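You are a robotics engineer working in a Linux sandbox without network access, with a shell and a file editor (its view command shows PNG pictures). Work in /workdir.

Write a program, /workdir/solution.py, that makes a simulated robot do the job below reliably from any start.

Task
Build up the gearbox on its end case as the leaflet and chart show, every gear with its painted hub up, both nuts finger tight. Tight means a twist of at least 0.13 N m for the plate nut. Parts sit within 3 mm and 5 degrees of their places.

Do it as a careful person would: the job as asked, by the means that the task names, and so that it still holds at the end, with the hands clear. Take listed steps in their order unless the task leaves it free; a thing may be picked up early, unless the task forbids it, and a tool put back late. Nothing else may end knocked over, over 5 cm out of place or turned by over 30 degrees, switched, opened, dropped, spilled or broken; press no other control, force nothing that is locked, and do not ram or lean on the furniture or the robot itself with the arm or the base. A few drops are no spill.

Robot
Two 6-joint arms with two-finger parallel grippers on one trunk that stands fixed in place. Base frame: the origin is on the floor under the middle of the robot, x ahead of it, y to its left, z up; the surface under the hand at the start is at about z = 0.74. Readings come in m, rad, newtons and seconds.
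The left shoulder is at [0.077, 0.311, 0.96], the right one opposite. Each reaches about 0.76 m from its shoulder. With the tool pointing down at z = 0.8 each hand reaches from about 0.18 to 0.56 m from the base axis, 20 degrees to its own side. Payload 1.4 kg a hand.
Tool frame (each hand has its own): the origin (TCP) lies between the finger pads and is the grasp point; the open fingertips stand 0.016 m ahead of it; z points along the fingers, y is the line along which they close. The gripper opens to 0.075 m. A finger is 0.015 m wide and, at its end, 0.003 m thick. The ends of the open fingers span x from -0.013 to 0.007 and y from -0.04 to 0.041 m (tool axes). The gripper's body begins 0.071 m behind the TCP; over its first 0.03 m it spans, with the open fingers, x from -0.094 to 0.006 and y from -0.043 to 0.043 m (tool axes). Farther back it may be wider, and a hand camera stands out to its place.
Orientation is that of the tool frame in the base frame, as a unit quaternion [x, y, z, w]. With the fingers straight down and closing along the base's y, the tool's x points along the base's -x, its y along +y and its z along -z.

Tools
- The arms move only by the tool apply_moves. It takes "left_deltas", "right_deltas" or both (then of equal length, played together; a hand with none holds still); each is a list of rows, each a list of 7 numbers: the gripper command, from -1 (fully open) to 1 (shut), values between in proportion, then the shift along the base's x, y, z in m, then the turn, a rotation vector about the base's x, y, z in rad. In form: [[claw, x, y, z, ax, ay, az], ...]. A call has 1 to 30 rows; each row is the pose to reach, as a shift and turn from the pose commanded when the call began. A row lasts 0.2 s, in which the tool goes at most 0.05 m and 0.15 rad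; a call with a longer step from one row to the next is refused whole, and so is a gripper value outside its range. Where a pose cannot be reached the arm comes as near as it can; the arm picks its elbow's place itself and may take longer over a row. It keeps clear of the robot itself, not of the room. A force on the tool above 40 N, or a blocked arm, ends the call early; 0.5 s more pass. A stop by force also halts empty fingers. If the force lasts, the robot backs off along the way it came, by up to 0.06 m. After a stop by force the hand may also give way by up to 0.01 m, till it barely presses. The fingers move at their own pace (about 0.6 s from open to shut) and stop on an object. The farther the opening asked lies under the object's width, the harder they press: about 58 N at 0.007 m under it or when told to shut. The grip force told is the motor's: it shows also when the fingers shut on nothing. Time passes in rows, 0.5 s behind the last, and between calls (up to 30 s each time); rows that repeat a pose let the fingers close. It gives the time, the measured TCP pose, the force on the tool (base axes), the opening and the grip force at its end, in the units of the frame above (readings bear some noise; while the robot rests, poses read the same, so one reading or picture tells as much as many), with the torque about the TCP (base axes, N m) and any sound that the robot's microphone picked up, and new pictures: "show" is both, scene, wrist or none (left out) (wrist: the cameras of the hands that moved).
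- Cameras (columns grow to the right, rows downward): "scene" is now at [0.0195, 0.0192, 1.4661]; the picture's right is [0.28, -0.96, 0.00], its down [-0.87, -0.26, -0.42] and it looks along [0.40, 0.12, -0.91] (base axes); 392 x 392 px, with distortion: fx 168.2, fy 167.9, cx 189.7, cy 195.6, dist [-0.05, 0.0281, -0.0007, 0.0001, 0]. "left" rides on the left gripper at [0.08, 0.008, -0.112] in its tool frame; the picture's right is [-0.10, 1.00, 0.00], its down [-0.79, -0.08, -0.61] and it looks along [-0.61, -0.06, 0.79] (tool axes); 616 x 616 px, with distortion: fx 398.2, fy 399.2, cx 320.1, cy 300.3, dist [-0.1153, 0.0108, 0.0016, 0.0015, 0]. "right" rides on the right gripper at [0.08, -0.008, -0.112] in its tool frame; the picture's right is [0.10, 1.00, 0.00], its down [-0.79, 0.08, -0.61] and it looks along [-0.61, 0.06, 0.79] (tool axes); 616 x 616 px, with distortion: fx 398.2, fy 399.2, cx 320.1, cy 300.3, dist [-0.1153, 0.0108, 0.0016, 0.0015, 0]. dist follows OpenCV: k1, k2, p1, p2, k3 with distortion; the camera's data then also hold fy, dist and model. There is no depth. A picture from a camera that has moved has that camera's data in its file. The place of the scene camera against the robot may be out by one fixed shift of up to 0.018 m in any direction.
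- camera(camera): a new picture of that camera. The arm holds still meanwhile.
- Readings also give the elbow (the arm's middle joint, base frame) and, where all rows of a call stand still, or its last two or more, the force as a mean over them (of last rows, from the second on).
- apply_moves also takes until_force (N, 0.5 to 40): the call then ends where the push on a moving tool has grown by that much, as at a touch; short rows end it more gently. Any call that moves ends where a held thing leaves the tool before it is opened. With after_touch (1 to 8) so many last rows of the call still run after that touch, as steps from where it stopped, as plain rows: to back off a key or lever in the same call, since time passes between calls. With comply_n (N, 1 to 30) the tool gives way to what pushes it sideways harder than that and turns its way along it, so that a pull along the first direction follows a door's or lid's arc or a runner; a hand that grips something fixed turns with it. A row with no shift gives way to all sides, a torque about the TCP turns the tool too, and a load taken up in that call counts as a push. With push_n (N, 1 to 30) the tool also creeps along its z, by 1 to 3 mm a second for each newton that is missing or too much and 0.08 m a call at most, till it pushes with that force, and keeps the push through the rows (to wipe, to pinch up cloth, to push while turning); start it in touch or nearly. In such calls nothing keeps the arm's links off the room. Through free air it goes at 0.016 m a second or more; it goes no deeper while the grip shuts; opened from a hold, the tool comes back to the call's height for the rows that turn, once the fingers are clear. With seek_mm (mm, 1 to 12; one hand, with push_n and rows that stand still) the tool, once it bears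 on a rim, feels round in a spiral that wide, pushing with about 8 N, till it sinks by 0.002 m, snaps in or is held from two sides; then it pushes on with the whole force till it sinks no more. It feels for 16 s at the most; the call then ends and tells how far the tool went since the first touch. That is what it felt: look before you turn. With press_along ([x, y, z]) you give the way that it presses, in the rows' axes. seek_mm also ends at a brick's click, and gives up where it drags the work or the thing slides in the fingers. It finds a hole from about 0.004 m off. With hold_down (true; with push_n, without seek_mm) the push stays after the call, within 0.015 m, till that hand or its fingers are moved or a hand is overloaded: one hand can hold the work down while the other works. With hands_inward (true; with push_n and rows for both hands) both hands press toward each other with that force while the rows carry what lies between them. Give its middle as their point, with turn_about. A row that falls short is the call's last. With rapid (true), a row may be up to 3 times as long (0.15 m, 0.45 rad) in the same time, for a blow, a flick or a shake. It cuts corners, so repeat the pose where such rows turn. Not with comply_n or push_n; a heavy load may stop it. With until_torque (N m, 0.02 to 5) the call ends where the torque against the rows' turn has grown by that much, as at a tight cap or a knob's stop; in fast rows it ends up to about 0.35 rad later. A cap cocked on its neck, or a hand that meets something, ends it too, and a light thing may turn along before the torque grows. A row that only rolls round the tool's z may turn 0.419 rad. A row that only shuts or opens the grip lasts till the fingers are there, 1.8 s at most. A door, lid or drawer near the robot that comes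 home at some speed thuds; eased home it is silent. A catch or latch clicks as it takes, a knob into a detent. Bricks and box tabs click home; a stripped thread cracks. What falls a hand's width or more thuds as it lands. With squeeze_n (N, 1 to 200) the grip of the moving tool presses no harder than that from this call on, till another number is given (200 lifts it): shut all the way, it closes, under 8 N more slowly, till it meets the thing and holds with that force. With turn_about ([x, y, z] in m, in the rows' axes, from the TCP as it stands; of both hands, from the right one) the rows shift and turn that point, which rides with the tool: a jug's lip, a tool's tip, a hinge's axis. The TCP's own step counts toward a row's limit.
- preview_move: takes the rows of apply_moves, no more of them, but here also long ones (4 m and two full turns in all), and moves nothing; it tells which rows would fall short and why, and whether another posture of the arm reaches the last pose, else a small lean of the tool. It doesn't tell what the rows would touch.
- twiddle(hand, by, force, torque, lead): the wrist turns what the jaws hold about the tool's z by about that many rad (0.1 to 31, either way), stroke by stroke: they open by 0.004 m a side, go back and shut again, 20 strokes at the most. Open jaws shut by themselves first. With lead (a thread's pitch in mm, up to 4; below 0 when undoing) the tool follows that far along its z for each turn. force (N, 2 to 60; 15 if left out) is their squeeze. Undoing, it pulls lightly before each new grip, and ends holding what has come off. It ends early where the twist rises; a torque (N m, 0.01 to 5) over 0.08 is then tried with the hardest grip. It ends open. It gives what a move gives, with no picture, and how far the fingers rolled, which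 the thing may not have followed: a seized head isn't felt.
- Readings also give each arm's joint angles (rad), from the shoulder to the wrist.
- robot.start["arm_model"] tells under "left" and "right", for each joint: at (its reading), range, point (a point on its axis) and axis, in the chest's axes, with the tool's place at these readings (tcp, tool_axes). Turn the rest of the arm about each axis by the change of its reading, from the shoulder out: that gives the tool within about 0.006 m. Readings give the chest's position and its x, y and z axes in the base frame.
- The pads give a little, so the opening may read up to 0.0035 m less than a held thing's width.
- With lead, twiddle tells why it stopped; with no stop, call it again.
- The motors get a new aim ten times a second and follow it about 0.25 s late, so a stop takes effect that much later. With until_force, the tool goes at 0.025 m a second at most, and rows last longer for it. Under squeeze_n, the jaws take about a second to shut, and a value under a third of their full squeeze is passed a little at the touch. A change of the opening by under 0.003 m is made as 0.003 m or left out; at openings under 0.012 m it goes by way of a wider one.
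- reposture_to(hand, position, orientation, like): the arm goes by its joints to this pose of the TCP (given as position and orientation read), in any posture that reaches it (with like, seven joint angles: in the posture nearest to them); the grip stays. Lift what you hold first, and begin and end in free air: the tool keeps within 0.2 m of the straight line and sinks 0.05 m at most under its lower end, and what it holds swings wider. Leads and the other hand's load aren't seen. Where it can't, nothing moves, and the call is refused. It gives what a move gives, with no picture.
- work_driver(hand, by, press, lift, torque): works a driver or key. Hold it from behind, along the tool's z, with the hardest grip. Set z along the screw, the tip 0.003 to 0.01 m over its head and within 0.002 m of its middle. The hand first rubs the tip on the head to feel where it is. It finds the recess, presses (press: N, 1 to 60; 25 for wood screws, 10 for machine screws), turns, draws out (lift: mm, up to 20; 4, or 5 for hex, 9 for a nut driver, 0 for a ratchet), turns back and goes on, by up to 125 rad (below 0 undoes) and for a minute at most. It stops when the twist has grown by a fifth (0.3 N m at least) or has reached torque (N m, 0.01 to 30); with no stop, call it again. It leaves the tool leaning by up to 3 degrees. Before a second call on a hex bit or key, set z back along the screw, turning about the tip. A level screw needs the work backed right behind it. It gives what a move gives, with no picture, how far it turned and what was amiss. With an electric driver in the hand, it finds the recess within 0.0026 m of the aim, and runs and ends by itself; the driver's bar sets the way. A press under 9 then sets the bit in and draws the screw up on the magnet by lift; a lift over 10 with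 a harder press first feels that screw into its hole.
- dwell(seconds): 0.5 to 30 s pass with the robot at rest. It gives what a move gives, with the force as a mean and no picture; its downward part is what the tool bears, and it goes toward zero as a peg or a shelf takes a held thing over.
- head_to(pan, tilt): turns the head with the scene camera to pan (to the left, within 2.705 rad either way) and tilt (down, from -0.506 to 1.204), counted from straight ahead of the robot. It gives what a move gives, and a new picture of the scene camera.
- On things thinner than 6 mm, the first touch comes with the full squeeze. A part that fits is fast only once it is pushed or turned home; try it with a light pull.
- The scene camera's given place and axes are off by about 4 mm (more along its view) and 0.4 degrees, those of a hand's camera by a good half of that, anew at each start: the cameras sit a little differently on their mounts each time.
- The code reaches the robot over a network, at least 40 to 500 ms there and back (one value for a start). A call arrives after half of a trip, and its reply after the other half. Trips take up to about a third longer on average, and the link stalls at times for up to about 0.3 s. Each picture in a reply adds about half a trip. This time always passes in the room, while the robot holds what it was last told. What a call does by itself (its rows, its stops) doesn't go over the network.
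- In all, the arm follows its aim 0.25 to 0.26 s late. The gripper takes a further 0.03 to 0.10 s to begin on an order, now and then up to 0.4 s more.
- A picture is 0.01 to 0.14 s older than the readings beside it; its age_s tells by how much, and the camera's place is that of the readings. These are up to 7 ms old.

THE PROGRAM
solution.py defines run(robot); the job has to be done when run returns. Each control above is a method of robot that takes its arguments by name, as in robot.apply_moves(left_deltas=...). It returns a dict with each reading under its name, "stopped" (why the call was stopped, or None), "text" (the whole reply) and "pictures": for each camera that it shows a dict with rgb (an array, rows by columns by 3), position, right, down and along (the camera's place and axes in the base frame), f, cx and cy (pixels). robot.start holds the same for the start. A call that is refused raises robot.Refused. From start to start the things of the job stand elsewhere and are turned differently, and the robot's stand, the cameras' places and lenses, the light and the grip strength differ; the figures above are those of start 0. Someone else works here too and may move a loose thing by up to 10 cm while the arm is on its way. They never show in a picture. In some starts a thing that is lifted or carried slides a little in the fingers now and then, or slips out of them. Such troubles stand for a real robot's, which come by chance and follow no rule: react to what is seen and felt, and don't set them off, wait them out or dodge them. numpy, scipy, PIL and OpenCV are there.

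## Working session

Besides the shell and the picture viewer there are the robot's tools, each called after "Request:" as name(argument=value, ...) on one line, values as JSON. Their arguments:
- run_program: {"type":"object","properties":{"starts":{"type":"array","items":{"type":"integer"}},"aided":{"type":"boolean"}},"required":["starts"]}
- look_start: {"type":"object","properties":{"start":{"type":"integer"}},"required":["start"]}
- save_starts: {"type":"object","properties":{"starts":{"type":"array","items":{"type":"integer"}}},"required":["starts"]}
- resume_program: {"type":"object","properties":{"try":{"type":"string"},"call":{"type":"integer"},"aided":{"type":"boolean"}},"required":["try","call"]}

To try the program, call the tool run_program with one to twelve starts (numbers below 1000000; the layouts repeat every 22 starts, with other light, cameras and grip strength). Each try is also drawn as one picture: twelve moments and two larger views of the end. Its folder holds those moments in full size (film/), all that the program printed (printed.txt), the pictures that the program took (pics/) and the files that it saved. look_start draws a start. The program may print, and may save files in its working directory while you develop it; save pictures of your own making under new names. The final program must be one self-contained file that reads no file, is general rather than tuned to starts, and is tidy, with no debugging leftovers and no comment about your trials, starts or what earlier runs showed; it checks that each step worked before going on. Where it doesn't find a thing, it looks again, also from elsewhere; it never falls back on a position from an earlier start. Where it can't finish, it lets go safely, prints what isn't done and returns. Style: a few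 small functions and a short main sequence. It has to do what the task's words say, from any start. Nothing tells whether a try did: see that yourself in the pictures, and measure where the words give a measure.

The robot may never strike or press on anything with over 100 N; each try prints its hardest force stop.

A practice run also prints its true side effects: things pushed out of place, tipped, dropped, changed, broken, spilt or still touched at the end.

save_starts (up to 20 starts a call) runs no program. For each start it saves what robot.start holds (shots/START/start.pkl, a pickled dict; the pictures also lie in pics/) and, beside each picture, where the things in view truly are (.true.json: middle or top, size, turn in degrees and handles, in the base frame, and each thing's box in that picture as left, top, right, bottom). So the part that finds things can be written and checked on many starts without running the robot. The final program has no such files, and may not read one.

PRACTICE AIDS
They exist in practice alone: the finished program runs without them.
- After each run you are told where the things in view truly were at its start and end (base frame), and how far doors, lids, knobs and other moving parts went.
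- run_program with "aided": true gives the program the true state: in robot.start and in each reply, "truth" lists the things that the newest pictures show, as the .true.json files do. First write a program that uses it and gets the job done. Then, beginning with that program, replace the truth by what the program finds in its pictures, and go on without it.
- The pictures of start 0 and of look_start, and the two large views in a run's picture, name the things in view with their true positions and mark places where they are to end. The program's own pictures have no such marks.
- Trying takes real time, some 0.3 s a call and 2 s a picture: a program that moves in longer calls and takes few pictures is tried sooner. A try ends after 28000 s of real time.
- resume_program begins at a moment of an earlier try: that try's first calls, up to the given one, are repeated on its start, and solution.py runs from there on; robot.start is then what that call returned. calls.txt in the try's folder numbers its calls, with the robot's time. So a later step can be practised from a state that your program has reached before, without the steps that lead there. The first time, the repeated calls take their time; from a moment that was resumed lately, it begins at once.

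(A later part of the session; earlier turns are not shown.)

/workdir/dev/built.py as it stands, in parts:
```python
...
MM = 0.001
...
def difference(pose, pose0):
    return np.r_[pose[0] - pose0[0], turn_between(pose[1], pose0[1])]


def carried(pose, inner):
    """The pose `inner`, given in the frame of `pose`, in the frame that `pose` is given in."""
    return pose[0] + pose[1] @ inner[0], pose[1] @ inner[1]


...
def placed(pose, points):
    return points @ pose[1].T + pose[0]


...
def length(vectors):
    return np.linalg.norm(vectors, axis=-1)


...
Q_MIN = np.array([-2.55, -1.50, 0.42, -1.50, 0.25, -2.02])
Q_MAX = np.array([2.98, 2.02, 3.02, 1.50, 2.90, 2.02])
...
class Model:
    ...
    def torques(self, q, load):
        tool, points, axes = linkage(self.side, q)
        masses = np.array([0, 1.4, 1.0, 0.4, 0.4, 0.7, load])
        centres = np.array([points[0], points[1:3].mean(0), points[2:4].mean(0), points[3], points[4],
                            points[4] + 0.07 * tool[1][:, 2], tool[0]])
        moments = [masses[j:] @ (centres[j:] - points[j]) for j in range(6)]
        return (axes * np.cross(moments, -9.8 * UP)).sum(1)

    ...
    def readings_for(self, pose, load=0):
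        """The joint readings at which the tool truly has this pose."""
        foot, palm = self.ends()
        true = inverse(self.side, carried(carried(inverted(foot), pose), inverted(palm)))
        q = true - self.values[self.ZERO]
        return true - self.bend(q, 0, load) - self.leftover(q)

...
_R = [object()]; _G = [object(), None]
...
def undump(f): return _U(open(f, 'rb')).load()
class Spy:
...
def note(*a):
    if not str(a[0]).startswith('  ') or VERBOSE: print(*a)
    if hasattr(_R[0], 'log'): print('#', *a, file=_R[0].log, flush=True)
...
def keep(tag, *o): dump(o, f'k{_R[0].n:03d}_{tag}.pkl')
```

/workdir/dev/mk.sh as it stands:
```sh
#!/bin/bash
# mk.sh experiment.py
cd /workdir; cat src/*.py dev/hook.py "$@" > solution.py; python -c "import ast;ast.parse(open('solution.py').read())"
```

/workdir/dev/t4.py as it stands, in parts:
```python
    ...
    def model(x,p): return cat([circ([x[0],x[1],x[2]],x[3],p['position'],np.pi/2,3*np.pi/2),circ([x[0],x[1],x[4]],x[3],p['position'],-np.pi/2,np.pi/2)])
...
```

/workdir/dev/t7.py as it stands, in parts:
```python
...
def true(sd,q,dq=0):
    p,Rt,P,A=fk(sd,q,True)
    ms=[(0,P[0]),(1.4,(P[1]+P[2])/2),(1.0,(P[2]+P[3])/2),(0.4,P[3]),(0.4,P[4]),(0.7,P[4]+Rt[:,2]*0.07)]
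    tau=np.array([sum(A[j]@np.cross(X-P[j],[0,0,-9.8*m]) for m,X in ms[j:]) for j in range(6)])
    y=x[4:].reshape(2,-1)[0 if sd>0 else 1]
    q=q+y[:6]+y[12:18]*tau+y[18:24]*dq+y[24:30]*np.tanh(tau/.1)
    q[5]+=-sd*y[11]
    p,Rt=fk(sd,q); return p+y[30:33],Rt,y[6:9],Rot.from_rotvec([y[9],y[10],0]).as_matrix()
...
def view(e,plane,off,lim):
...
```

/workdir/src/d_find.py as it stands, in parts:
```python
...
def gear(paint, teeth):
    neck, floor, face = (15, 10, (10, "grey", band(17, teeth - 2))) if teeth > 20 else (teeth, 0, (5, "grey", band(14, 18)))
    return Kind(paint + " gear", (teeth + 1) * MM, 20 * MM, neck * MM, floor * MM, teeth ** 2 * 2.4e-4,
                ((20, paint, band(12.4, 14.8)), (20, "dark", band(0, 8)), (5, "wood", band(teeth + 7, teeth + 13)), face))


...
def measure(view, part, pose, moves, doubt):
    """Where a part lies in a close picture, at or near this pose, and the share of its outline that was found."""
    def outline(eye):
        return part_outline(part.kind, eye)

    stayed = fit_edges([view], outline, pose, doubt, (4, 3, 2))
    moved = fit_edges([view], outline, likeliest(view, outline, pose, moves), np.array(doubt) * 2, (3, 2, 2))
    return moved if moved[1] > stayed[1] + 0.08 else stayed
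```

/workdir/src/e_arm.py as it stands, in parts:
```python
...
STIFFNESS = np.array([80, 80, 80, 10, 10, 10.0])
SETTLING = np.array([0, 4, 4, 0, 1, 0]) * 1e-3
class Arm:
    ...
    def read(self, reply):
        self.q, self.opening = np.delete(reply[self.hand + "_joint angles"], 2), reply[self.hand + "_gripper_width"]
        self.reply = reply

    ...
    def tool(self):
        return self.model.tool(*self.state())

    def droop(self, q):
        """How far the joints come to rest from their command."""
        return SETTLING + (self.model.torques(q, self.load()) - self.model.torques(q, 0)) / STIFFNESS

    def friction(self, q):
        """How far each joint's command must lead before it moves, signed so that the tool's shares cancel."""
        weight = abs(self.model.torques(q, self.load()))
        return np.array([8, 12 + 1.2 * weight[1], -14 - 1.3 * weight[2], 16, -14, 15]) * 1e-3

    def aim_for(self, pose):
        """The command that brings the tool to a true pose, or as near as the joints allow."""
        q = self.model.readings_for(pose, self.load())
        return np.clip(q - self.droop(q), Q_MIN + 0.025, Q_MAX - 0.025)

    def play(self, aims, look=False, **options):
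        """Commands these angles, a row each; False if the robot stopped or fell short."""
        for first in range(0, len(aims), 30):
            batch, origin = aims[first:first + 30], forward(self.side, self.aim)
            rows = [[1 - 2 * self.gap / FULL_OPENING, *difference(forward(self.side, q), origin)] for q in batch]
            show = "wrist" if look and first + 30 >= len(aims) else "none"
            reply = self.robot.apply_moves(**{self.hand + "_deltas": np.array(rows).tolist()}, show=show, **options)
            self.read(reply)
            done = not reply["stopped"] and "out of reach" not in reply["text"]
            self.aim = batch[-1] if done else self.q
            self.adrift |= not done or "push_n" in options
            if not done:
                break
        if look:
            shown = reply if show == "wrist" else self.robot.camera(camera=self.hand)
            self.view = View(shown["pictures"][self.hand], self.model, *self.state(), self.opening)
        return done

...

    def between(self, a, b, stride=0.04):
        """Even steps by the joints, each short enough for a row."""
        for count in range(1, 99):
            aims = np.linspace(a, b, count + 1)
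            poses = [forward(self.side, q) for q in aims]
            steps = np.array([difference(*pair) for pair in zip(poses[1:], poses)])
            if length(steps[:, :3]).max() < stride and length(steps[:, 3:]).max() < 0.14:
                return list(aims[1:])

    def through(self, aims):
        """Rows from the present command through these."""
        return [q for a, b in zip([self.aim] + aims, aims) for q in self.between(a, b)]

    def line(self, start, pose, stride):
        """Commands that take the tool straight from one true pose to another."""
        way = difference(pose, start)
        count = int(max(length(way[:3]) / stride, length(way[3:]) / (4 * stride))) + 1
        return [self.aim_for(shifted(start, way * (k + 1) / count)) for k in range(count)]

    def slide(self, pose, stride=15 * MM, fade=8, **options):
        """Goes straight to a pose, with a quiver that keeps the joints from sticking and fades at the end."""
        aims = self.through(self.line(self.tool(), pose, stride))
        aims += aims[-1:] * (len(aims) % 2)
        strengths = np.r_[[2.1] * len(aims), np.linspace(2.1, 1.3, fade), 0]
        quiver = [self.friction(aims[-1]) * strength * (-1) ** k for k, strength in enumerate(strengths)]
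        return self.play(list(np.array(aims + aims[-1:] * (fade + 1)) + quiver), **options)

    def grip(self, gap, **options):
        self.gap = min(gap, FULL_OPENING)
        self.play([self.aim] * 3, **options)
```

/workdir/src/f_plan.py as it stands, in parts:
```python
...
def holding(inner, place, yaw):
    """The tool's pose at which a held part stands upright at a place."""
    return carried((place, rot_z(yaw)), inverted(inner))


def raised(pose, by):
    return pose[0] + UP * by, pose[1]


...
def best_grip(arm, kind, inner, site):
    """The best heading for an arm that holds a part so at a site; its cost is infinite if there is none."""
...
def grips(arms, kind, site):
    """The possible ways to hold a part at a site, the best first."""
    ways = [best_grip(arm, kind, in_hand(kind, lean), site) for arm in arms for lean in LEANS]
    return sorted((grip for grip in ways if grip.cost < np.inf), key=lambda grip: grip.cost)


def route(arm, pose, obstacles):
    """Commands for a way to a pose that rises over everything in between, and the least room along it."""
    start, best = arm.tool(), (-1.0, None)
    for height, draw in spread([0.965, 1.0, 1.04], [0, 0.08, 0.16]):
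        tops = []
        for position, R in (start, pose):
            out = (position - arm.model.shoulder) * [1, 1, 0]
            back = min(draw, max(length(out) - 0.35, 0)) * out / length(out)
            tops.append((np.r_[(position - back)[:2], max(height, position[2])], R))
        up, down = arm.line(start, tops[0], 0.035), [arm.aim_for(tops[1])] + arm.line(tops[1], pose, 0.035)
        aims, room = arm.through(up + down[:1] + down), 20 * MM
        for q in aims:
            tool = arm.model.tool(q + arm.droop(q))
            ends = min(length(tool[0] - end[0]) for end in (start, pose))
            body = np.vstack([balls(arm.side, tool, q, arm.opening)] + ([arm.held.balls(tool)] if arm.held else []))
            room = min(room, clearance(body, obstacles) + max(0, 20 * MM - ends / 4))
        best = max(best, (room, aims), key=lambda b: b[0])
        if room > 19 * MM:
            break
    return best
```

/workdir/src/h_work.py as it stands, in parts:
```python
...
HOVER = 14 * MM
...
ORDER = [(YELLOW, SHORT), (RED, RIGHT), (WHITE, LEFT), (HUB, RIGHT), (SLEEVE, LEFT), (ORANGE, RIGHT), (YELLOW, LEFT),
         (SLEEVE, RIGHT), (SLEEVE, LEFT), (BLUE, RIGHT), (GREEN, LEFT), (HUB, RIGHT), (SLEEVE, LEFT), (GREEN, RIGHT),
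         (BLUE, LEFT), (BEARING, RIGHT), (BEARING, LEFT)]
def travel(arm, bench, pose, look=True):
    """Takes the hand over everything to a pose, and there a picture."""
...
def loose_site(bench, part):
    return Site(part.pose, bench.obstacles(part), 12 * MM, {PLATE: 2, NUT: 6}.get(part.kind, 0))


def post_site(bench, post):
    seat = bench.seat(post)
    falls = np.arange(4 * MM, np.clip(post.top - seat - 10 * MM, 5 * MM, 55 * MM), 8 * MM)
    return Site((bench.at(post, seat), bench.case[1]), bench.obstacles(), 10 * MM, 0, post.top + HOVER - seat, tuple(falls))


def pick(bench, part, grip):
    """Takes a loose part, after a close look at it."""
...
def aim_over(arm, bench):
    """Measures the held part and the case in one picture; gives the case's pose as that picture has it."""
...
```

```bash
cd /workdir; cat src/g_bench.py src/h_work.py dev/hook.py dev/e6.py
```

```text
# ---------------------------------------------------------------- what lies where

STOCK = {PLATE: 1, WHITE: 1, YELLOW: 2, GREEN: 2, BLUE: 2, ORANGE: 1, RED: 1, BEARING: 2, HUB: 2, SLEEVE: 4, NUT: 2}
AREA = (0.12, -0.55), (0.9, 0.9)
# Looks over the bench: x, y, z of the tool, heading and lean in degrees. The last one is the arm's resting place.
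LOOKS = {"left": [(0.42, 0.54, 1.0, 15, 20), (0.36, 0.50, 0.98, 60, 5), (0.40, 0.40, 0.98, -45, 20), (0.44, 0.30, 1.0, 0, 22),
                  (0.44, 0.12, 1.0, -25, 20), (0.36, 0.24, 0.98, -90, 8), (0.25, 0.20, 1.0, -5, 0), (0.25, 0.52, 1.0, 5, 3)],
         "right": [(0.43, -0.34, 1.0, -5, 20), (0.34, -0.28, 0.98, -55, 5), (0.40, -0.22, 0.98, 55, 20), (0.45, -0.12, 1.0, 0, 22),
                   (0.42, 0.02, 1.0, 25, 20), (0.35, -0.08, 0.98, 100, 8), (0.25, -0.06, 1.0, 10, 0), (0.25, -0.34, 1.0, 0, 3)]}


def look_pose(x, y, z, heading, lean):
    return np.array([x, y, z]), facing(np.radians(heading), np.radians(lean))


@dataclass(eq=False)
class Part:
    """A part with its pose: in the base frame, or in the tool's while it is held."""
    kind: Kind
    pose: tuple

    def cylinders(self):
        x, y, z = self.pose[0] - UP * BENCH
        if self.kind is PLATE:
            spots = placed(self.pose, spread(np.linspace(-98, 98, 15) * MM, [-18 * MM, 0, 18 * MM], [0]))
            return [(x, y, 12 * MM, z + PLATE.height) for x, y, _ in spots]
        return [(x, y, self.kind.radius, z + 10 * MM), (x, y, min(self.kind.neck, 15 * MM), z + self.kind.height)]

    def hull(self):
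        """Points round the part, in its own frame."""
        if self.kind is PLATE:
            return np.vstack([rectangle(108 * MM, 28 * MM, z, 12)[:, :3] for z in (0, PLATE.height)])
        rings = (0, self.kind.radius), (10 * MM, self.kind.radius), (self.kind.height, self.kind.neck)
        return np.vstack([arc(0, 0, z, radius, count=16)[:, :3] for z, radius in rings])

    def balls(self, tool):
        points = placed(carried(tool, self.pose), self.hull())
        return np.c_[points, np.zeros(len(points))]


class Bench:
    """The map of the bench, the case, the loose parts and whatever else stands in the way."""

    def __init__(self, views):
        self.grains = calibrate(views)
        plan = Plan(views, *AREA, 3 * MM)
        self.outline = plan.bench()
        score, position, yaw = plan.within(self.outline, []).find(CASE, 1, np.radians(np.arange(-14, 15, 2)))[0]
        if score < 0.25:
            raise Trouble("the end case was not found")
        self.case = fit_edges(views, case_outline, standing(position, yaw), [0.01, 0.01, 0, 0, 0, 0.05], (8, 5, 3, 2))[0]
        self.parts, self.built = [], []
        for view in views:
            self.hide_case(view)
        self.search(views)
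        self.walls = self.find_walls(plan)

    def at(self, post, height=0.0):
        """The place on a post's axis at that height over the bench."""
        return placed(self.case, np.r_[post[:2], height])

    def hide_case(self, view):
        for post in (LEFT, RIGHT, *PILLARS, *STUDS):
            view.hide(placed(self.case, np.vstack([arc(*post[:2], z, post[2] + 2 * MM)[:, :3] for z in post[3:]])))

    def taken(self, but=None):
        return [c[:3] for part in self.parts if part is not but for c in part.cylinders()] + [c[:3] for c in self.case_cylinders()]

    def missing(self):
        """How many parts of each kind are unaccounted for."""
        return Counter(STOCK) - Counter(part.kind for part in self.parts + self.built)

    def search(self, views):
        """Adds the missing parts that these views show."""
        coarse, fine = Plan(views, *AREA, 3 * MM), Plan(views, *AREA, 1.25 * MM)
        for kind, count in self.missing().items():
            plan, yaws = (coarse, np.radians(np.arange(-90, 90, 3))) if kind is PLATE else (fine, (0.0,))
            for score, position, yaw in plan.within(self.outline, self.taken()).find(kind, count, yaws):
                note('   found', kind.name, '%.2f' % score, position * 1e3)
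                if score > 0.2:
                    self.parts.append(Part(kind, standing(position, yaw)))

    def find_walls(self, plan):
        """Whatever stands at the back of the bench, as a row of cylinders on the first cells that hide its top."""
        wood, seen = plan.layer(5, "wood")
        hidden = ((wood < 0.3) & (seen > 0.5)).astype(np.uint8)
        for x, y, radius in self.taken():
            cv2.circle(hidden, plan.cells((x, y)).tolist(), int((radius + 15 * MM) / plan.cell), 0, -1)
        hidden = cv2.morphologyEx(hidden, cv2.MORPH_OPEN, disc(4))
        hidden[:plan.cells(self.case[0])[1] + 30] = 0
        feet = [plan.low + plan.cell * np.array([hidden[:, k].argmax(), k]) for k in range(0, plan.shape[1], 5) if hidden[:, k].any()]
        return [(x + 0.02 + back, y, 0.02, top) for x, y in feet for back, top in ((0, 0.05), (0.008, 0.12), (0.02, 0.27))]

    def case_cylinders(self):
        rim = [(x, y, 9 * MM, 13 * MM) for x, y in rectangle(70 * MM, 120 * MM, 0, 16)[:, :2]]
        body = [(x, y, 40 * MM, 21 * MM) for x, y in spread([-0.02, 0.02], np.linspace(-0.075, 0.075, 5))]
        posts = [(x, y, radius, top) for x, y, radius, _, top in (SHORT, LEFT, RIGHT, *PILLARS, *STUDS)]
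        return [(*self.at(np.array(c))[:2], *c[2:]) for c in rim + body + posts]

    def obstacles(self, but=None):
        return np.array(self.case_cylinders() + self.walls + [c for p in self.parts + self.built if p is not but
                                                              for c in p.cylinders()])

    def seat(self, post):
        """The height at which the next part on a post comes to rest."""
        below = [part for part in self.built if length((part.pose[0] - self.at(post))[:2]) < 5 * MM]
        return post.foot + sum(part.kind.height for part in below)


def survey(arms):
    """Each hand looks over its side of the bench, and comes to rest there."""
    views = []
    for arm in arms:
        arm.reposture(arm.aim_for(look_pose(*LOOKS[arm.hand][-1])))
    for arm in arms:
        for look in LOOKS[arm.hand]:
            aims = arm.between(arm.aim, arm.aim_for(look_pose(*look)))
            arm.play(aims + aims[-1:] * 2, look=True)
            views.append(arm.view)
    return views


# ---------------------------------------------------------------- taking and placing parts

HOVER = 14 * MM
STEPS = np.arange(-8, 8.1, 0.8) * MM
ORDER = [(YELLOW, SHORT), (RED, RIGHT), (WHITE, LEFT), (HUB, RIGHT), (SLEEVE, LEFT), (ORANGE, RIGHT), (YELLOW, LEFT),
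         (SLEEVE, RIGHT), (SLEEVE, LEFT), (BLUE, RIGHT), (GREEN, LEFT), (HUB, RIGHT), (SLEEVE, LEFT), (GREEN, RIGHT),
         (BLUE, LEFT), (BEARING, RIGHT), (BEARING, LEFT)]


def travel(arm, bench, pose, look=True):
    """Takes the hand over everything to a pose, and there a picture."""
    if arm.adrift:
        arm.play(arm.through(arm.line(arm.tool(), raised(arm.tool(), max(0.96 - arm.tool()[0][2], 0)), 0.035)))
        arm.reposture(arm.aim)
    room, aims = route(arm, pose, bench.obstacles())
    if room < 19 * MM:
        note('  room', room * 1e3)
    if room < 6 * MM:
        raise Trouble(f"the {arm.hand} arm has no free way")
    done = arm.play(aims + aims[-1:], look)
    check_grip(arm)
    if not done:
        raise Trouble(f"the {arm.hand} arm was stopped on its way")
    if look:
        orient(arm, bench)


def check_grip(arm):
    if arm.held and arm.opening < 2 * arm.held.kind.neck - 7 * MM:
        kind, arm.held = arm.held.kind, None
        raise Trouble(f"the {kind.name} slipped out")


def park(arm, bench):
    rest = look_pose(*LOOKS[arm.hand][-1])
    if length(arm.tool()[0] - rest[0]) > 0.04:
        travel(arm, bench, rest, look=False)
    arm.adrift = True


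def orient(arm, bench):
    """Places the arm's newest picture on the map."""
    view, clear = arm.view, arm.view.clear.copy()
    bench.hide_case(view)
    if arm.held:
        view.hide(arm.held.balls(view.tool())[:, :3])
    before = view.tool()
    count = locate(view, bench.grains)
    view.clear = clear
    note('   loc', count, difference(view.tool(), before) * 1e3)


def loose_site(bench, part):
    return Site(part.pose, bench.obstacles(part), 12 * MM, {PLATE: 2, NUT: 6}.get(part.kind, 0))


def post_site(bench, post):
    seat = bench.seat(post)
    falls = np.arange(4 * MM, np.clip(post.top - seat - 10 * MM, 5 * MM, 55 * MM), 8 * MM)
    return Site((bench.at(post, seat), bench.case[1]), bench.obstacles(), 10 * MM, 0, post.top + HOVER - seat, tuple(falls))


def pick(bench, part, grip):
    """Takes a loose part, after a close look at it."""
    arm, kind = grip.arm, part.kind
    arm.gap = 2 * kind.neck + 12 * MM
    travel(arm, bench, raised(holding(grip.inner, part.pose[0], grip.yaw), 40 * MM))
    keep('see', arm.view, part)
    pose, share = measure(arm.view, part, part.pose, spread(STEPS, STEPS, *[[0]] * 4), [2 * MM, 2 * MM, 0.4 * MM, 0, 0, 0])
    note('   see %.2f' % share, (pose[0] - part.pose[0]) * 1e3)
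    bench.parts.remove(part)
    if share < 0.4:
        raise Trouble(f"the {kind.name} is not where it was")
    low = holding(grip.inner, pose[0], grip.yaw)
    arm.slide(raised(low, -2.5 * MM), 7 * MM, 6)
    arm.grip(0)
    off = difference(arm.tool(), low)
    note('   down', off * 1e3, 'width %.1f' % (arm.opening * 1e3), arm.reply[arm.hand + '_force'])
    if abs(arm.opening - 2 * kind.neck + 1.5 * MM) > 3 * MM or off[2] > 4 * MM:
        raise Trouble(f"the {kind.name} was not gripped well")
    position, R = carried(inverted(arm.tool()), (pose[0], rot_z(grip.yaw)))
    arm.held = Part(kind, (position * [1, 0, 1], R))


def aim_over(arm, bench):
    """Measures the held part and the case in one picture; gives the case's pose as that picture has it."""
    view, tool = arm.view, arm.view.tool()
    keep('over', view, arm.held, bench.case, bench.seat(LEFT))
    slips = spread(STEPS, [0], STEPS, [0], np.linspace(-0.5, 0.5, 11), [0]) @ block_diag(tool[1], tool[1]).T
    pose, share = measure(view, arm.held, carried(tool, arm.held.pose), slips, [1 * MM] * 3 + [0.012] * 3)
    inner = carried(inverted(tool), pose)
    change = difference(inner, arm.held.pose)
    if share > 0.4:
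        arm.held.pose = inner
    view.hide(arm.held.balls(tool)[:, :3])
    case, seen = fit_edges([view], lambda eye: case_outline(eye, bench.seat(RIGHT)), bench.case, [1 * MM] * 3 + [0.002] * 3, (4, 3, 2))
    note('   held %.2f' % share, change * 1e3, 'case %.2f' % seen, difference(case, bench.case) * 1e3)
    return case if seen > 0.3 else bench.case


def thread(bench, post, grip):
    """Puts the held part on a shaft, takes it as far down as the hand can follow, and lets it go."""
    arm, kind, seat = grip.arm, grip.arm.held.kind, bench.seat(post)

    def pose_at(case, height):
        return holding(arm.held.pose, placed(case, [post.x, post.y, height]), grip.yaw)

    for attempt in range(4):
        travel(arm, bench, pose_at(bench.case, post.top + HOVER))
        case = aim_over(arm, bench)
        if DROOP:
            arm.slide(pose_at(case, post.top + HOVER), fade=12)
            note('   droop', kind.name, arm.side, np.r_[arm.q - arm.aim, arm.model.torques(arm.q, 1) - arm.model.torques(arm.q, 0)].round(4).tolist())
        on = pose_at(case, post.top - 11 * MM)
        arm.slide(on, 3 * MM, 4)
        check_grip(arm)
        off = difference(arm.tool(), on)
        note('   on', off * 1e3, arm.reply[arm.hand + '_force'])
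        if off[2] < 6 * MM:
            break
        arm.slide(pose_at(case, post.top + HOVER), 8 * MM, 0)
    else:
        raise Trouble(f"the {kind.name} did not go on its shaft")
    low, clear = pose_at(case, seat + grip.fall), pose_at(case, post.top + HOVER)
    arm.slide(low, 10 * MM, 4)
    note('   low', difference(arm.tool(), low) * 1e3, arm.reply[arm.hand + '_force'])
    arm.held = None
    arm.grip(2 * kind.neck + 10 * MM, look=True)
    part = Part(kind, (placed(case, [post.x, post.y, seat]), case[1]))
    keep('after', arm.view, [part], case)
    arm.view.hide(placed(case, np.vstack([arc(post.x, post.y, z, post.radius)[:, :3] for z in (seat + kind.height, post.top + 0.01)])))
    pose, share = measure(arm.view, part, part.pose, spread([0], [0], np.arange(-10, 60, 0.5) * MM, *[[0]] * 3), [1 * MM] * 3 + [0] * 3)
    note('   seat %.2f' % share, (pose[0] - part.pose[0]) * 1e3)
    bench.built.append(Part(kind, (bench.at(post, seat), bench.case[1])))
    arm.slide(clear, 20 * MM, 0)


def look_again(arms, bench, near):
    """Looks for what is missing: first round a place, then all over the bench."""
    sights = sorted(zip(bench.grains, [(arm, look) for arm in arms for look in LOOKS[arm.hand]]),
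                    key=lambda sight: length(sight[0].view.pose[0] - near) + 1 - sight[0].view.sees(near[None])[0])
    views = []
    for batch in (sights[:2], sights[2:5], sights[5:]):
        for _, (arm, look) in sorted(batch, key=lambda sight: sight[1][0].side) if bench.missing() else []:
            make_way(arms, bench, arm)
            arm.gap = FULL_OPENING
            travel(arm, bench, look_pose(*look))
            bench.hide_case(arm.view)
            views.append(arm.view)
        if bench.missing():
            keep('look', views, bench)
            bench.search(views)


def make_way(arms, bench, arm):
    for other in arms:
        if other is not arm:
            park(other, bench)


def fit(arms, bench, kind, post):
    for attempt in range(6):
        puts = grips(arms, kind, post_site(bench, post))
        ways = [(take.cost + put.cost, part, take, put) for part in bench.parts if part.kind is kind
                for put in puts for take in [best_grip(put.arm, kind, put.inner, loose_site(bench, part))]]
        cost, part, take, put = min(ways, key=lambda way: way[0], default=(np.inf,) * 4)
        if cost == np.inf:
            raise Trouble(f"no way to fit the {kind.name}")
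        arm = take.arm
        note('  >', kind.name, arm.hand, 'cost %.1f' % cost, np.degrees([np.arccos(-take.inner[1][2, 2]), take.yaw, put.yaw]), 'fall', put.fall * 1e3)
        make_way(arms, bench, arm)
        try:
            pick(bench, part, take)
            return thread(bench, post, put)
        except Trouble as trouble:
            note(trouble)
            if arm.held:
                raise
            arm.grip(2 * kind.neck + 12 * MM)
            look_again(arms, bench, np.r_[arm.tool()[0][:2], BENCH])
    raise Trouble(f"the {kind.name} could not be fitted")




# ======== development harness
import pickle, os, time, sys, io, traceback
np.set_printoptions(precision=1, suppress=True, linewidth=200)
class _P(pickle.Pickler):
    def persistent_id(s, o):
        if o is _R[0]: return ('robot',)
        if isinstance(o, type) and globals().get(o.__name__) is o and o.__module__ == __name__: return ('cls', o.__name__)
        if isinstance(o, Kind): return ('kind', o.name)
        if o is _G[0]: return ('grains', _G[1])
class _U(pickle.Unpickler):
    def persistent_load(s, p):
        if p[0] == 'robot': return _R[0]
        if p[0] == 'grains':
            if _G[1] != p[1]:
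                _G[1] = p[1]; _G[0] = [Grain(v, 1.2e-3) for v in undump(p[1])]
            return _G[0]
        if p[0] == 'cls': return globals()[p[1]]
        return next(k for k in globals().values() if isinstance(k, Kind) and k.name == p[1])
_R = [object()]; _G = [object(), None]
def keep_map(bench):
    f = os.path.abspath('map.pkl'); dump([g.view for g in bench.grains], f); _G[:] = bench.grains, f
def dump(o, f):
    with open(f, 'wb') as h: _P(h).dump(o)
def undump(f): return _U(open(f, 'rb')).load()
class Spy:
    def __init__(s, robot): s.r = robot; s.start = robot.start; s.Refused = robot.Refused; s.n = 0; s.log = open('log.txt', 'a'); s.truth = None; s.t = robot.start['t']
    def __getattr__(s, name):
        def call(**k):
            o = getattr(s.r, name)(**k); s.n += 1; s.t = o.get('t', s.t)
            extra = [l for l in o['text'].split('\n') if not l.startswith(('left_', 'right_', 'chest', 'head', 't:')) and 'joints allow' not in l]
            print(s.n, o.get('t'), name, {a: (len(b) if isinstance(b, list) and 'deltas' in a else b) for a, b in k.items()}, o.get('stopped'), extra, file=s.log, flush=True)
            if o.get('stopped') or extra: print('  !', s.n, o.get('stopped'), str(extra)[:300])
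            if o.get('truth'): s.truth = o['truth']
            return o
        return call
def note(*a):
    if not str(a[0]).startswith('  ') or VERBOSE: print(*a)
    if hasattr(_R[0], 'log'): print('#', *a, file=_R[0].log, flush=True)
VERBOSE = False; DROOP = False
def keep(tag, *o): dump(o, f'k{_R[0].n:03d}_{tag}.pkl')
DROOP=True
def run(robot):
    robot=_R[0]=Spy(robot)
    arms=[Arm(robot,h) for h in('left','right')]
    bench=Bench(survey(arms)); keep_map(bench)
    try:
        for kind,post in ORDER:
            keep('state',arms,bench)
            fit(arms,bench,kind,post)
    except Trouble as e: note('TROUBLE',e)
    keep('state',arms,bench)
```

```bash
cd /workdir; cat runs/014_start8/log.txt | cut -c1-260 | tail -60; echo; cat runs/014_start0/log.txt | cut -c1-260 | tail -32; cat dev/ov.py; cat dev/lib.py
```

```text
#    found white gear 0.84 [576.6 225.7]
#    found yellow gear 0.63 [349.1 180.2]
#    found yellow gear 0.63 [516.2 428.7]
#    found green gear 0.86 [414.1 431.2]
#    found green gear 0.74 [501.3 220.9]
#    found blue gear 0.82 [577.2 317.5]
#    found blue gear 0.71 [648.4 -65.3]
#    found orange gear 0.80 [390.2 308.6]
#    found red gear 0.82 [637.1 419.3]
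#    found bearing 0.89 [ 340.8 -247. ]
#    found bearing 0.67 [ 665.8 -357.1]
#    found brass hub 0.94 [363.8  -6.6]
#    found brass hub 0.82 [ 567.  -414.2]
#    found sleeve 0.88 [ 712.5 -217. ]
#    found sleeve 0.82 [ 477.1 -315.1]
#    found sleeve 0.81 [ 400.  -308.5]
#    found sleeve 0.76 [ 444.3 -448.3]
#    found nut 0.96 [ 385.1 -413. ]
#    found nut 0.45 [726.1 -94.5]
#   > yellow gear left cost 2.6 [ 50.   15.8 -15.5] fall 12.0
19 76.1 apply_moves {'left_deltas': 16, 'show': 'wrist'} None []
#    loc 0 [-0.  0.  0. -0. -0.  0.]
#    see 0.63 [ 1.7 -0.   0.3]
20 79.8 apply_moves {'left_deltas': 15, 'show': 'none'} None []
21 81.2 apply_moves {'left_deltas': 3, 'show': 'none'} None []
#    down [-0.6  2.5  1.8  3.9 -6.7  3.9] width 28.6 [-0.7, 0.4, 0.9]
22 86.6 apply_moves {'left_deltas': 24, 'show': 'wrist'} None []
#    loc 0 [ 0.  0.  0. -0.  0.  0.]
#    held 0.50 [ 0.3  0.2  0.1  1.4 -0.9 -1.7] case 0.58 [ 0.9  0.6  0.6 -0.4 -0.3  0.8]
23 90.4 apply_moves {'left_deltas': 15, 'show': 'none'} None []
#    droop yellow gear 1 [0.0006, 0.0102, 0.0048, 0.0249, -0.003, -0.0003, 0.0, 4.3548, 3.307, 1.5272, -0.153, -0.0225]
24 93.9 apply_moves {'left_deltas': 15, 'show': 'none'} None []
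#    on [ 2.3 -0.7  7.6  3.1 -6.6  1.2] [-2.0, 1.1, 1.6]
25 95.5 apply_moves {'left_deltas': 5, 'show': 'none'} None []
26 98.7 apply_moves {'left_deltas': 13, 'show': 'wrist'} None []
#    loc 0 [ 0.  0.  0. -0.  0.  0.]
#    held 0.56 [-0.1  0.  -0.2 -0.9 -0.1  1.1] case 0.44 [-0.2  1.2  0.6  2.4 -0.3  0.8]
27 102.4 apply_moves {'left_deltas': 15, 'show': 'none'} None []
#    droop yellow gear 1 [0.0025, 0.015, 0.0078, 0.0262, -0.0052, 0.0006, 0.0, 4.3267, 3.2741, 1.5116, -0.151, -0.0228]
28 105.6 apply_moves {'left_deltas': 13, 'show': 'none'} None []
#    on [ 2.4 -0.9  7.4  2.2 -9.1  9.3] [-0.7, 1.5, 1.3]
29 107.1 apply_moves {'left_deltas': 5, 'show': 'none'} None []
30 110.3 apply_moves {'left_deltas': 13, 'show': 'wrist'} None []
#    loc 0 [ 0.  0.  0. -0.  0.  0.]
#    held 0.56 [ 0.3 -0.1 -0.1 -0.9 -0.4  1.1] case 0.48 [ 1.2  0.7  0.8 -1.5 -0.3  1.3]
31 114.1 apply_moves {'left_deltas': 15, 'show': 'none'} None []
#    droop yellow gear 1 [0.0014, 0.0132, 0.0081, 0.0281, -0.004, 0.0015, 0.0, 4.3404, 3.2831, 1.5119, -0.1489, -0.0233]
32 117.2 apply_moves {'left_deltas': 13, 'show': 'none'} None []
#    on [  0.6  -0.4   6.7   2.9 -10.6   4.4] [-0.3, 0.1, -0.2]
33 118.8 apply_moves {'left_deltas': 5, 'show': 'none'} None []
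34 122.0 apply_moves {'left_deltas': 13, 'show': 'wrist'} None []
#    loc 0 [ 0.  0.  0. -0.  0.  0.]
#    held 0.56 [-0.2  0.2 -0.2  1.2  0.6 -1.5] case 0.49 [ 1.1  1.   0.5 -0.9 -0.1  0.7]
35 125.7 apply_moves {'left_deltas': 15, 'show': 'none'} None []
#    droop yellow gear 1 [0.0063, 0.0121, 0.0108, 0.0236, 0.0008, 0.0043, 0.0, 4.338, 3.2807, 1.5164, -0.1551, -0.0225]
36 128.9 apply_moves {'left_deltas': 13, 'show': 'none'} None []
#    on [  0.9   0.3   9.   -5.6 -13.6   4.1] [-0.7, 0.1, -0.4]
37 130.4 apply_moves {'left_deltas': 5, 'show': 'none'} None []
# the yellow gear did not go on its shaft
# TROUBLE the yellow gear did not go on its shaft

#    found brass hub 0.95 [ 263.3 -166.5]
#    found brass hub 0.83 [ 578.4 -233.1]
#    found sleeve 0.80 [ 269.9 -257.4]
#    found sleeve 0.78 [261.5  39.6]
#    found sleeve 0.78 [396.6 -55.8]
#    found sleeve 0.76 [ 396.9 -133.9]
#    found nut 0.79 [395.4  13.7]
#    found nut 0.56 [629.  -70.8]
#   > yellow gear left cost 2.8 [ 45.   33.2 -22.4] fall 12.0
19 79.4 apply_moves {'left_deltas': 15, 'show': 'wrist'} None []
#    loc 25 [-1.  -1.2 -0.3 -1.9  0.9  1.6]
#    see 0.60 [1.1 1.6 0.1]
20 83.3 apply_moves {'left_deltas': 15, 'show': 'none'} None []
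21 84.8 apply_moves {'left_deltas': 3, 'show': 'none'} None []
#    down [ 0.1  2.4  1.8  8.2 -2.8  6.1] width 28.6 [-0.7, 0.3, -0.2]
#   room 11.039300658600236
22 90.4 apply_moves {'left_deltas': 23, 'show': 'wrist'} None []
#    loc 0 [ 0.  0.  0.  0. -0. -0.]
#    held 0.41 [  0.    0.5   8.1   1.4 194.6  -1.8] case 0.27 [ 0.7 -0.8  0.7 -0.1  0.3 -0.1]
23 94.7 apply_moves {'left_deltas': 17, 'show': 'none'} None []
#    droop yellow gear 1 [0.0037, 0.003, 0.0037, 0.0323, 0.0149, 0.0013, 0.0, 2.6667, 2.9636, 1.6218, 0.1832, 0.0229]
24 98.4 apply_moves {'left_deltas': 15, 'show': 'none'} None []
#    on [  2.8   0.6   2.9   3.3 -10.7   4.2] [-0.3, -0.7, 1.0]
25 100.5 apply_moves {'left_deltas': 7, 'show': 'none'} None []
#    low [  3.8  -0.5   3.   -2.2 -13.1  -2.1] [0.5, -0.8, -2.1]
26 102.0 apply_moves {'left_deltas': 3, 'show': 'wrist'} None []
#    seat 0.21 [ 0.2  0.7 -0. ]
27 103.5 apply_moves {'left_deltas': 3, 'show': 'none'} None []
#   > red gear left cost 2.2 [30.  37.7  3.5] fall 44.0
28 111.3 apply_moves {'left_deltas': 25, 'show': 'wrist'} None []
#    loc 68 [ 0.7 -0.5 -1.2 -1.8  2.3 -2.3]
#    see 0.52 [-0.4 -0.1  0. ]
import sys; sys.path.insert(0,'/workdir/dev')
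from lib import *
def crop(view,centre,sets,half=70,sc=4,label='',gamma=.7):
    c=np.clip(view.project(centre[None])[0].astype(int),half,616-half); x0,y0=c-half
    im=cv2.resize(view.rgb[y0:y0+2*half,x0:x0+2*half],None,fx=sc,fy=sc,interpolation=cv2.INTER_CUBIC)
    im=np.ascontiguousarray((255*(im[...,::-1]/255.)**gamma).astype(np.uint8))
    for pts,col in sets:
        for p in view.project(pts): cv2.circle(im,tuple(np.rint((p-(x0,y0)+.5)*sc-.5).astype(int).tolist()),1,col,-1)
    im=np.ascontiguousarray(im[::-1,::-1]); cv2.putText(im,label,(3,14),0,.5,(0,0,255),1); return im
def sheet(ims,cols,out='/workdir/pics/m.png'):
    ims=list(ims)
    while len(ims)%cols: ims.append(ims[0]*0)
    cv2.imwrite(out,np.vstack([np.hstack(ims[i:i+cols]) for i in range(0,len(ims),cols)]))
def outl(view,kind,pose): return placed(pose,part_outline(kind,placed(inverted(pose),view.pose[0]))[:,:3])
def caseo(view,case): return placed(case,case_outline(placed(inverted(case),view.pose[0]))[:,:3])
def show(f,**k):
    o=undump(f); v=o[0]; lab=f.split('/')[-2][4:]+f.split('/')[-1][:-4]
    if '_see' in f or '_grip' in f: return crop(v,o[1].pose[0]+UP*.01,[(outl(v,o[1].kind,o[1].pose),(255,0,255))],label=lab,**k)
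    if '_over' in f:
        P=carried(v.tool(),o[1].pose); return crop(v,P[0],[(outl(v,o[1].kind,P),(255,0,255)),(caseo(v,o[2]),(0,255,0))],label=lab,**k)
    if '_after' in f: return crop(v,o[1][-1].pose[0]+UP*.01,[(outl(v,o[1][-1].kind,o[1][-1].pose),(255,0,255)),(caseo(v,o[2]),(0,255,0))],label=lab,**k)
if __name__=='__main__':
    cols,half,sc=map(int,sys.argv[1:4])
    sheet([show(f,half=half,sc=sc) for f in sys.argv[4:]],cols)
import glob,sys,os,pickle,time
_src=''.join(open(f).read() for f in sorted(glob.glob('/workdir/src/*.py'))+['/workdir/dev/hook.py'])
open('/workdir/dev/built.py','w').write(_src)
sys.path.insert(0,'/workdir/dev')
from built import *
np.set_printoptions(precision=2,suppress=True,linewidth=200)
def nominal(h,s=0):
    st=pickle.load(open(f'/workdir/shots/{s}/start.pkl','rb')); p=st['pictures'][h]
    tool=(np.array(st[h+'_position']),Rotation.from_quat(st[h+'_orientation']).as_matrix())
    return carried(inverted(tool),(np.array(p['position']),Rotation.from_matrix(np.array([p['right'],p['down'],p['along']]).T).as_matrix()))
def oldviews(run):
    L=[e for e in pickle.load(open(run+'/log.pkl','rb')) if e['h'] in e['pics']]
    M={h:Model(sd,nominal(h)) for h,sd in(('left',1),('right',-1))}; V=[]
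    for e in L:
        h=e['h']; q=np.delete(e['o'][h+'_joint angles'],2)
        v=View(e['pics'][h],M[h],q,np.clip((q-e['qc'])/.008,-1,1),0,e['o'][h+'_gripper_width']); v.truth=e.get('truth'); v.h=h; V.append(v)
    return M,V
```

View /workdir/start0/pics/000_scene.png

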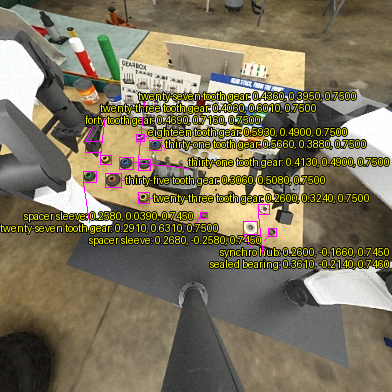

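```bash
cd /workdir; cat runs/011_start8/log.txt | cut -c1-220 | grep -v "apply_moves" | tail -70; ls runs/014_start8 runs/011_start8; ls pics | tail -50
```

```text
1 1.3 reposture_to {'hand': 'left', 'position': [0.25069268569220343, 0.5206864355613358, 1.0019512227419467], 'like': [-0.7808662282522284, 0.15919482638711369, 0.0, 1.5573193068480937, 1.376801371427188, 1.537331214275
2 2.3 reposture_to {'hand': 'right', 'position': [0.2509576962310302, -0.3401700785403849, 1.0016298811403581], 'like': [-0.1757588769023109, -0.17928704033032028, 0.0, 1.8934597956623325, 1.3678652305266374, 1.561644975
# yellow gear left cost 1.8 [ 55.   15.8 -15.5] fall 0.0
#    hover [-0.5 -1.4  0.1 -0.2 -1.4 -1.5] bias [ 1.5 -1.6  3.7 -3.   0.5  0.9]
#    loc 0 [ 0.  0.  0. -0. -0.  0.]
#    see 0.00 [-7.6  0.4] edge 0.43 [3.  0.9 0. ]
#    down [ 1.7  1.1  0.4 -2.7 -3.   1.3] width 28.7
#    hover [-0.7 -2.7 -0.  -1.4  2.9 -4.8] bias [ 2.6  0.8 -4.4  3.4 -0.9  1.7] width 28.7
#    loc 0 [ 0.  0.  0. -0. -0.  0.]
#    on [ 2.  -0.3  0.6 -4.9 -4.9  4.3] [2.4, -0.5, -1.5]
#    low [ 2.4 -0.6  8.9 -4.8 -4.7  4.4] [-0.2, 1.0, 1.5]
# red gear left cost 2.1 [35.  11.7 -5.7] fall 40.0
#    hover [  3.5   0.3   7.6   0.1 -14.5   0.1] bias [ 0.  -5.4 -9.2  3.1 -1.6  1.1]
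#    loc 74 [ 0.3  0.7 -1.4 -0.7  2.5 -0.1]
#    see 0.65 [-0.2 -0.1] edge 0.45 [-0.1  0.  -0. ]
#    down [-1.9  1.5  1.   0.6 -2.9 -1.8] width 29.0
#    hover [ -3.   -5.9  -7.2 -32.8  31.5   4.3] bias [ -0.7  10.5  -1.8  -1.2 -24.   20.4] width 0.0
#    loc 90 [-0.1 -2.6  0.5 -2.5 -3.1 -5.1]
#    on [  1.4  -7.    0.2 -23.   -0.6  -4.1] [0.0, 0.9, 1.0]
#    low [  2.7  -9.4  73.6 -29.  -59.8  -8.5] [-10.5, 5.6, 21.5]
# white gear left cost 1.9 [ 35.   -8.1 -15.4] fall 40.0
41 155.6 reposture_to {'hand': 'left', 'position': [0.48821938105866614, -0.02108190827793452, 0.9457292433837206], 'like': [0.6949448193748278, 0.7040508733785701, 0.0, 1.0712282446158496, 0.8194132288135422, 1.86288904
#    hover [-0.6 -0.2 -0.7  0.4  2.9  2.3] bias [ 0.5  0.7 -0.1  1.3  1.3  1.8]
#    loc 70 [-0.6  0.3 -0.8  1.   2.5 -0.4]
#    see 0.67 [-0.7 -0.1] edge 0.41 [-0.9 -1.1  0. ]
#    down [ 0.5  1.3 -0.8  0.   2.9  2.2] width 28.6
#    hover [-0.1 -0.9  1.1  1.7  3.5  1.7] bias [  1.    3.3 -10.7   9.6   1.2   2.4] width 28.6
#    loc 87 [-0.4 -0.1 -0.9  1.1  2.7 -0.8]
#    on [-2.6  0.2 -2.8  1.9  7.6 -5.5] [-0.4, 0.6, -2.7]
#    low [-2.4 -0.3 14.9 -5.6 -2.1 -4.4] [-1.3, 0.3, 1.2]
# brass hub right cost 2.0 [ 30.  -12.6  70.8] fall 40.0
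#    hover [ 5.4  1.5  1.7 -7.   7.9 -0.2] bias [  5.   14.6 -24.   24.    8.5   2.5]
#    loc 89 [ 0.1  0.5  0.6  0.2 -1.8 -1. ]
#    see 0.99 [ 0.4 -0. ] edge 0.83 [ 0.2  0.1 -0. ]
#    down [ 2.2 -0.2  0.8 -4.1 -4.6 -1.2] width 54.800000000000004
#    hover [  2.1   0.8   0.  -14.9  -3.8  -5.1] bias [  2.7  12.5 -24.   13.9  13.5   2.3] width 54.699999999999996
#    loc 184 [ 1.4 -1.3 -0.6 -1.7  1.  -2.6]
#    on [ 0.9  0.2  0.9 -5.3  1.2  0.6] [0.1, -0.5, -0.9]
#    low [  1.    0.2  17.2   0.4 -10.5  -0.7] [0.1, -0.4, -0.1]
# sleeve right cost 2.0 [30.  -2.   8.4] fall 32.0
#    hover [ 1.1  1.  -2.3 -8.4 17.3 -3.7] bias [  4.1  12.8 -18.3  18.1   9.7   3.6]
#    loc 93 [-0.1 -0.4 -0.3 -0.1  0.8 -0.3]
#    see 0.95 [ 2.3 -0.9] edge 0.59 [ 2.6 -1.  -0. ]
#    down [ 4.3  0.9  4.2 -3.6 -8.   5.3] width 26.599999999999998
#    hover [ 3.1  2.5 -2.7 -6.2 11.2 -2.1] bias [ -0.5  24.  -24.   24.   -1.3   1.5] width 26.599999999999998
#    loc 139 [-0.8  0.4  0.2  0.5 -0.9  2.3]
#    on [  4.5   1.7  12.2  13.8 -18.1  -2.1] [-0.7, -1.5, -0.7]
# TROUBLE the sleeve did not go on its shaft
runs/011_start8:
calls.txt
film
film.png
k018_state.pkl
k020_see.pkl
k022_grip.pkl
k024_over.pkl
k028_after.pkl
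k028_state.pkl
k030_see.pkl
k032_grip.pkl
k036_over.pkl
k040_after.pkl
k040_state.pkl
k043_see.pkl
k045_grip.pkl
k047_over.pkl
k051_after.pkl
k051_state.pkl
k054_see.pkl
k056_grip.pkl
k058_over.pkl
k062_after.pkl
k062_state.pkl
k064_see.pkl
k066_grip.pkl
k068_over.pkl
k069_state.pkl
log.txt
map.pkl
pics
printed.txt
solution.py

runs/014_start8:
calls.txt
film
film.png
k018_state.pkl
k019_see.pkl
k022_over.pkl
k026_over.pkl
k030_over.pkl
k034_over.pkl
k037_state.pkl
log.txt
map.pkl
pics
printed.txt
solution.py
m.png
m2.png
s0.png
scenes0.png
scenes1.png
top.png
```

```bash
cd /workdir; python - <<'EOF'
import re
p='src/e_arm.py'; s=open(p).read()
s=s.replace('''    def droop(self, q):
        """How far the joints come to rest from their command."""
        return SETTLING + (self.model.torques(q, self.load()) - self.model.torques(q, 0)) / STIFFNESS
''','''    def droop(self, q, load):
        """How far the joints come to rest from their command."""
        return SETTLING + (self.model.torques(q, load) - self.model.torques(q, 0)) / STIFFNESS
''')
s=s.replace('''    def aim_for(self, pose):
        """The command that brings the tool to a true pose, or as near as the joints allow."""
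        q = self.model.readings_for(pose, self.load())
        return np.clip(q - self.droop(q), Q_MIN + 0.025, Q_MAX - 0.025)
''','''    def aim_for(self, pose, push=0.0):
        """The command that brings the tool to a true pose, or as near as the joints allow, to push down there."""
        load = self.load() - push / 9.8
        q = self.model.readings_for(pose, load)
        return np.clip(q - self.droop(q, load), Q_MIN + 0.025, Q_MAX - 0.025)
''')
s=s.replace('''        """Commands these angles, a row each; False if the robot stopped or fell short."""
''','''        """Commands these angles, a row each or more where a step is long; False if the robot stopped or fell short."""
        aims = self.through(aims)
''')
s=s.replace("def between(self, a, b, stride=0.04):","def between(self, a, b):").replace("max() < stride and length(steps[:, 3:]).max() < 0.14:","max() < 0.047 and length(steps[:, 3:]).max() < 0.145:")
a=s.index("    def slide("); b=s.index("    def grip(")
s=s[:a]+'''    def quiver(self, aims, fade, **options):
        """Plays commands with a quiver that keeps the joints from sticking; it fades on the last one."""
        aims = aims + aims[-1:] * (len(aims) % 2)
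        strengths = np.r_[[2.1] * len(aims), np.linspace(2.1, 1.3, fade), 0]
        shakes = [self.friction(aims[-1]) * strength * (-1) ** k for k, strength in enumerate(strengths)]
        return self.play(list(np.array(aims + aims[-1:] * (fade + 1)) + shakes), **options)

    def slide(self, pose, stride=15 * MM, fade=8, push=0.0, **options):
        """Goes straight to a pose, and then pushes down there."""
        pushing = [self.aim_for(pose, force) for force in np.linspace(0, push, 4)] if push else []
        return self.quiver(self.line(self.tool(), pose, stride) + pushing, fade, **options)

'''+s[b:]
open(p,'w').write(s)
p='src/f_plan.py'; s=open(p).read()
s=s.replace("arm.droop(q))","arm.droop(q, arm.load()))")
open(p,'w').write(s)
p='src/d_find.py'; s=open(p).read()
s=s.replace("return moved if moved[1] > stayed[1] + 0.08 else stayed","return moved if moved[1] > max(stayed[1] + 0.1, 0.48) else stayed")
s=s.replace("teeth ** 2 * 2.4e-4","teeth ** 2 * 2.9e-4")
open(p,'w').write(s)
p='src/h_work.py'; s=open(p).read()
s=s.replace("arm.slide(raised(low, -2.5 * MM), 7 * MM, 6)","arm.slide(low, 7 * MM, 2, push=1.5)")
open(p,'w').write(s)
EOF
cat > dev/e8.py <<'EOF'
def tr(robot,name):
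    return [np.round(np.array(t.get('middle',t.get('top')))*1e3,1) for t in robot.truth if name in t['name']]
def run(robot):
    robot=_R[0]=Spy(robot)
    arms,bench=undump('/workdir/runs/014_start8/k018_state.pkl')
    kind,post=ORDER[0]
    puts = grips(arms, kind, post_site(bench, post))
    ways = [(take.cost + put.cost, part, take, put) for part in bench.parts if part.kind is kind
                for put in puts for take in [best_grip(put.arm, kind, put.inner, loose_site(bench, part))]]
    cost, part, take, put = min(ways, key=lambda way: way[0])
    arm=take.arm
    pick(bench,part,take)
    def pose_at(case, height):
        return holding(arm.held.pose, placed(case, [post.x, post.y, height]), put.yaw)
    for rep in range(2):
        travel(arm, bench, pose_at(bench.case, post.top + HOVER))
        case = aim_over(arm, bench)
        def rep_(tag):
            note(tag, difference(arm.tool(),pose_at(case,post.top))*1e3, arm.reply[arm.hand+'_force'], (arm.q-arm.aim)*1e3)
        rep_('hover')
        print(robot.truth[0], carried(arm.view.tool(),arm.held.pose)[0]*1e3, placed(case,[post.x,post.y,post.top])*1e3, tr(robot,'twenty-three'))
        arm.slide(pose_at(case,post.top-8*MM),3*MM,2,look=True); rep_('on'); keep('over',arm.view,arm.held,case); print(tr(robot,'twenty-three'))
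        for push in (2,4):
            z=difference(arm.tool(),pose_at(case,post.top))[2]
            arm.slide(pose_at(case,post.top+max(z-4*MM,-15*MM)),3*MM,4,push=push,look=True); rep_('push %d'%push); keep('over',arm.view,arm.held,case); print(tr(robot,'twenty-three'))
        arm.slide(pose_at(case, post.top + HOVER), 8 * MM, 0); rep_('up')
EOF
dev/mk.sh dev/e8.py; python - <<'EOF'
import json,glob
f=glob.glob('/workdir/shots/8/pics/*scene*.true.json')[0]
print(json.dumps(json.load(open(f)))[:1500])
EOF
```

```text
{"time_s": 0.0, "things": [{"name": "eighteen tooth gear", "centre": [0.582, 0.22, 0.75], "size": [0.035, 0.035, 0.02], "yaw": 62.0, "tilt": 0, "foot_top_z": [0.74, 0.76], "box": [147, 187, 154, 195]}, {"name": "forty tooth gear", "centre": [0.644, 0.413, 0.75], "size": [0.079, 0.079, 0.02], "yaw": -104.0, "tilt": 0, "foot_top_z": [0.74, 0.76], "box": [113, 175, 125, 188]}, {"name": "twenty-three tooth gear", "centre": [0.524, 0.423, 0.75], "size": [0.045, 0.045, 0.02], "yaw": -44.0, "tilt": 0, "foot_top_z": [0.74, 0.76], "box": [109, 196, 115, 204]}, {"name": "spacer sleeve", "centre": [0.449, -0.456, 0.745], "size": [0.028, 0.028, 0.01], "yaw": -121.0, "tilt": 0, "foot_top_z": [0.74, 0.75], "box": [284, 212, 291, 218]}, {"name": "synchro hub", "centre": [0.569, -0.42, 0.745], "size": [0.056, 0.056, 0.01], "yaw": -167.0, "tilt": 0, "foot_top_z": [0.74, 0.75], "box": [268, 191, 279, 200]}, {"name": "twenty-three tooth gear", "centre": [0.355, 0.176, 0.75], "size": [0.045, 0.045, 0.02], "yaw": 33.0, "tilt": 0, "foot_top_z": [0.74, 0.76], "box": [147, 226, 159, 238]}, {"name": "thirty-five tooth gear", "centre": [0.397, 0.303, 0.75], "size": [0.069, 0.069, 0.02], "yaw": 107.0, "tilt": 0, "foot_top_z": [0.74, 0.76], "box": [118, 215, 135, 230]}, {"name": "spacer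 sleeve", "centre": [0.405, -0.315, 0.745], "size": [0.028, 0.028, 0.01], "yaw": -75.0, "tilt": 0, "foot_top_z": [0.74, 0.75], "box": [257, 220, 263, 227]}, {"name": "spacer sleeve", "centre": [0.717, -0.224, 0.745], "siz
```

```bash
cd /workdir; sed -i "s/return \[np.round(np.array(t.get('middle',t.get('top')))\*1e3,1) for/return [(t['centre'],t['tilt']) for/; s/print(robot.truth\[0\], /print(tr(robot,'case'), /" dev/e8.py; dev/mk.sh dev/e8.py; grep -n "^18\|^19" runs/014_start8/calls.txt | cut -c1-150
```

```text
18:18 45.9 s apply_moves
19:19 76.1 s apply_moves
```

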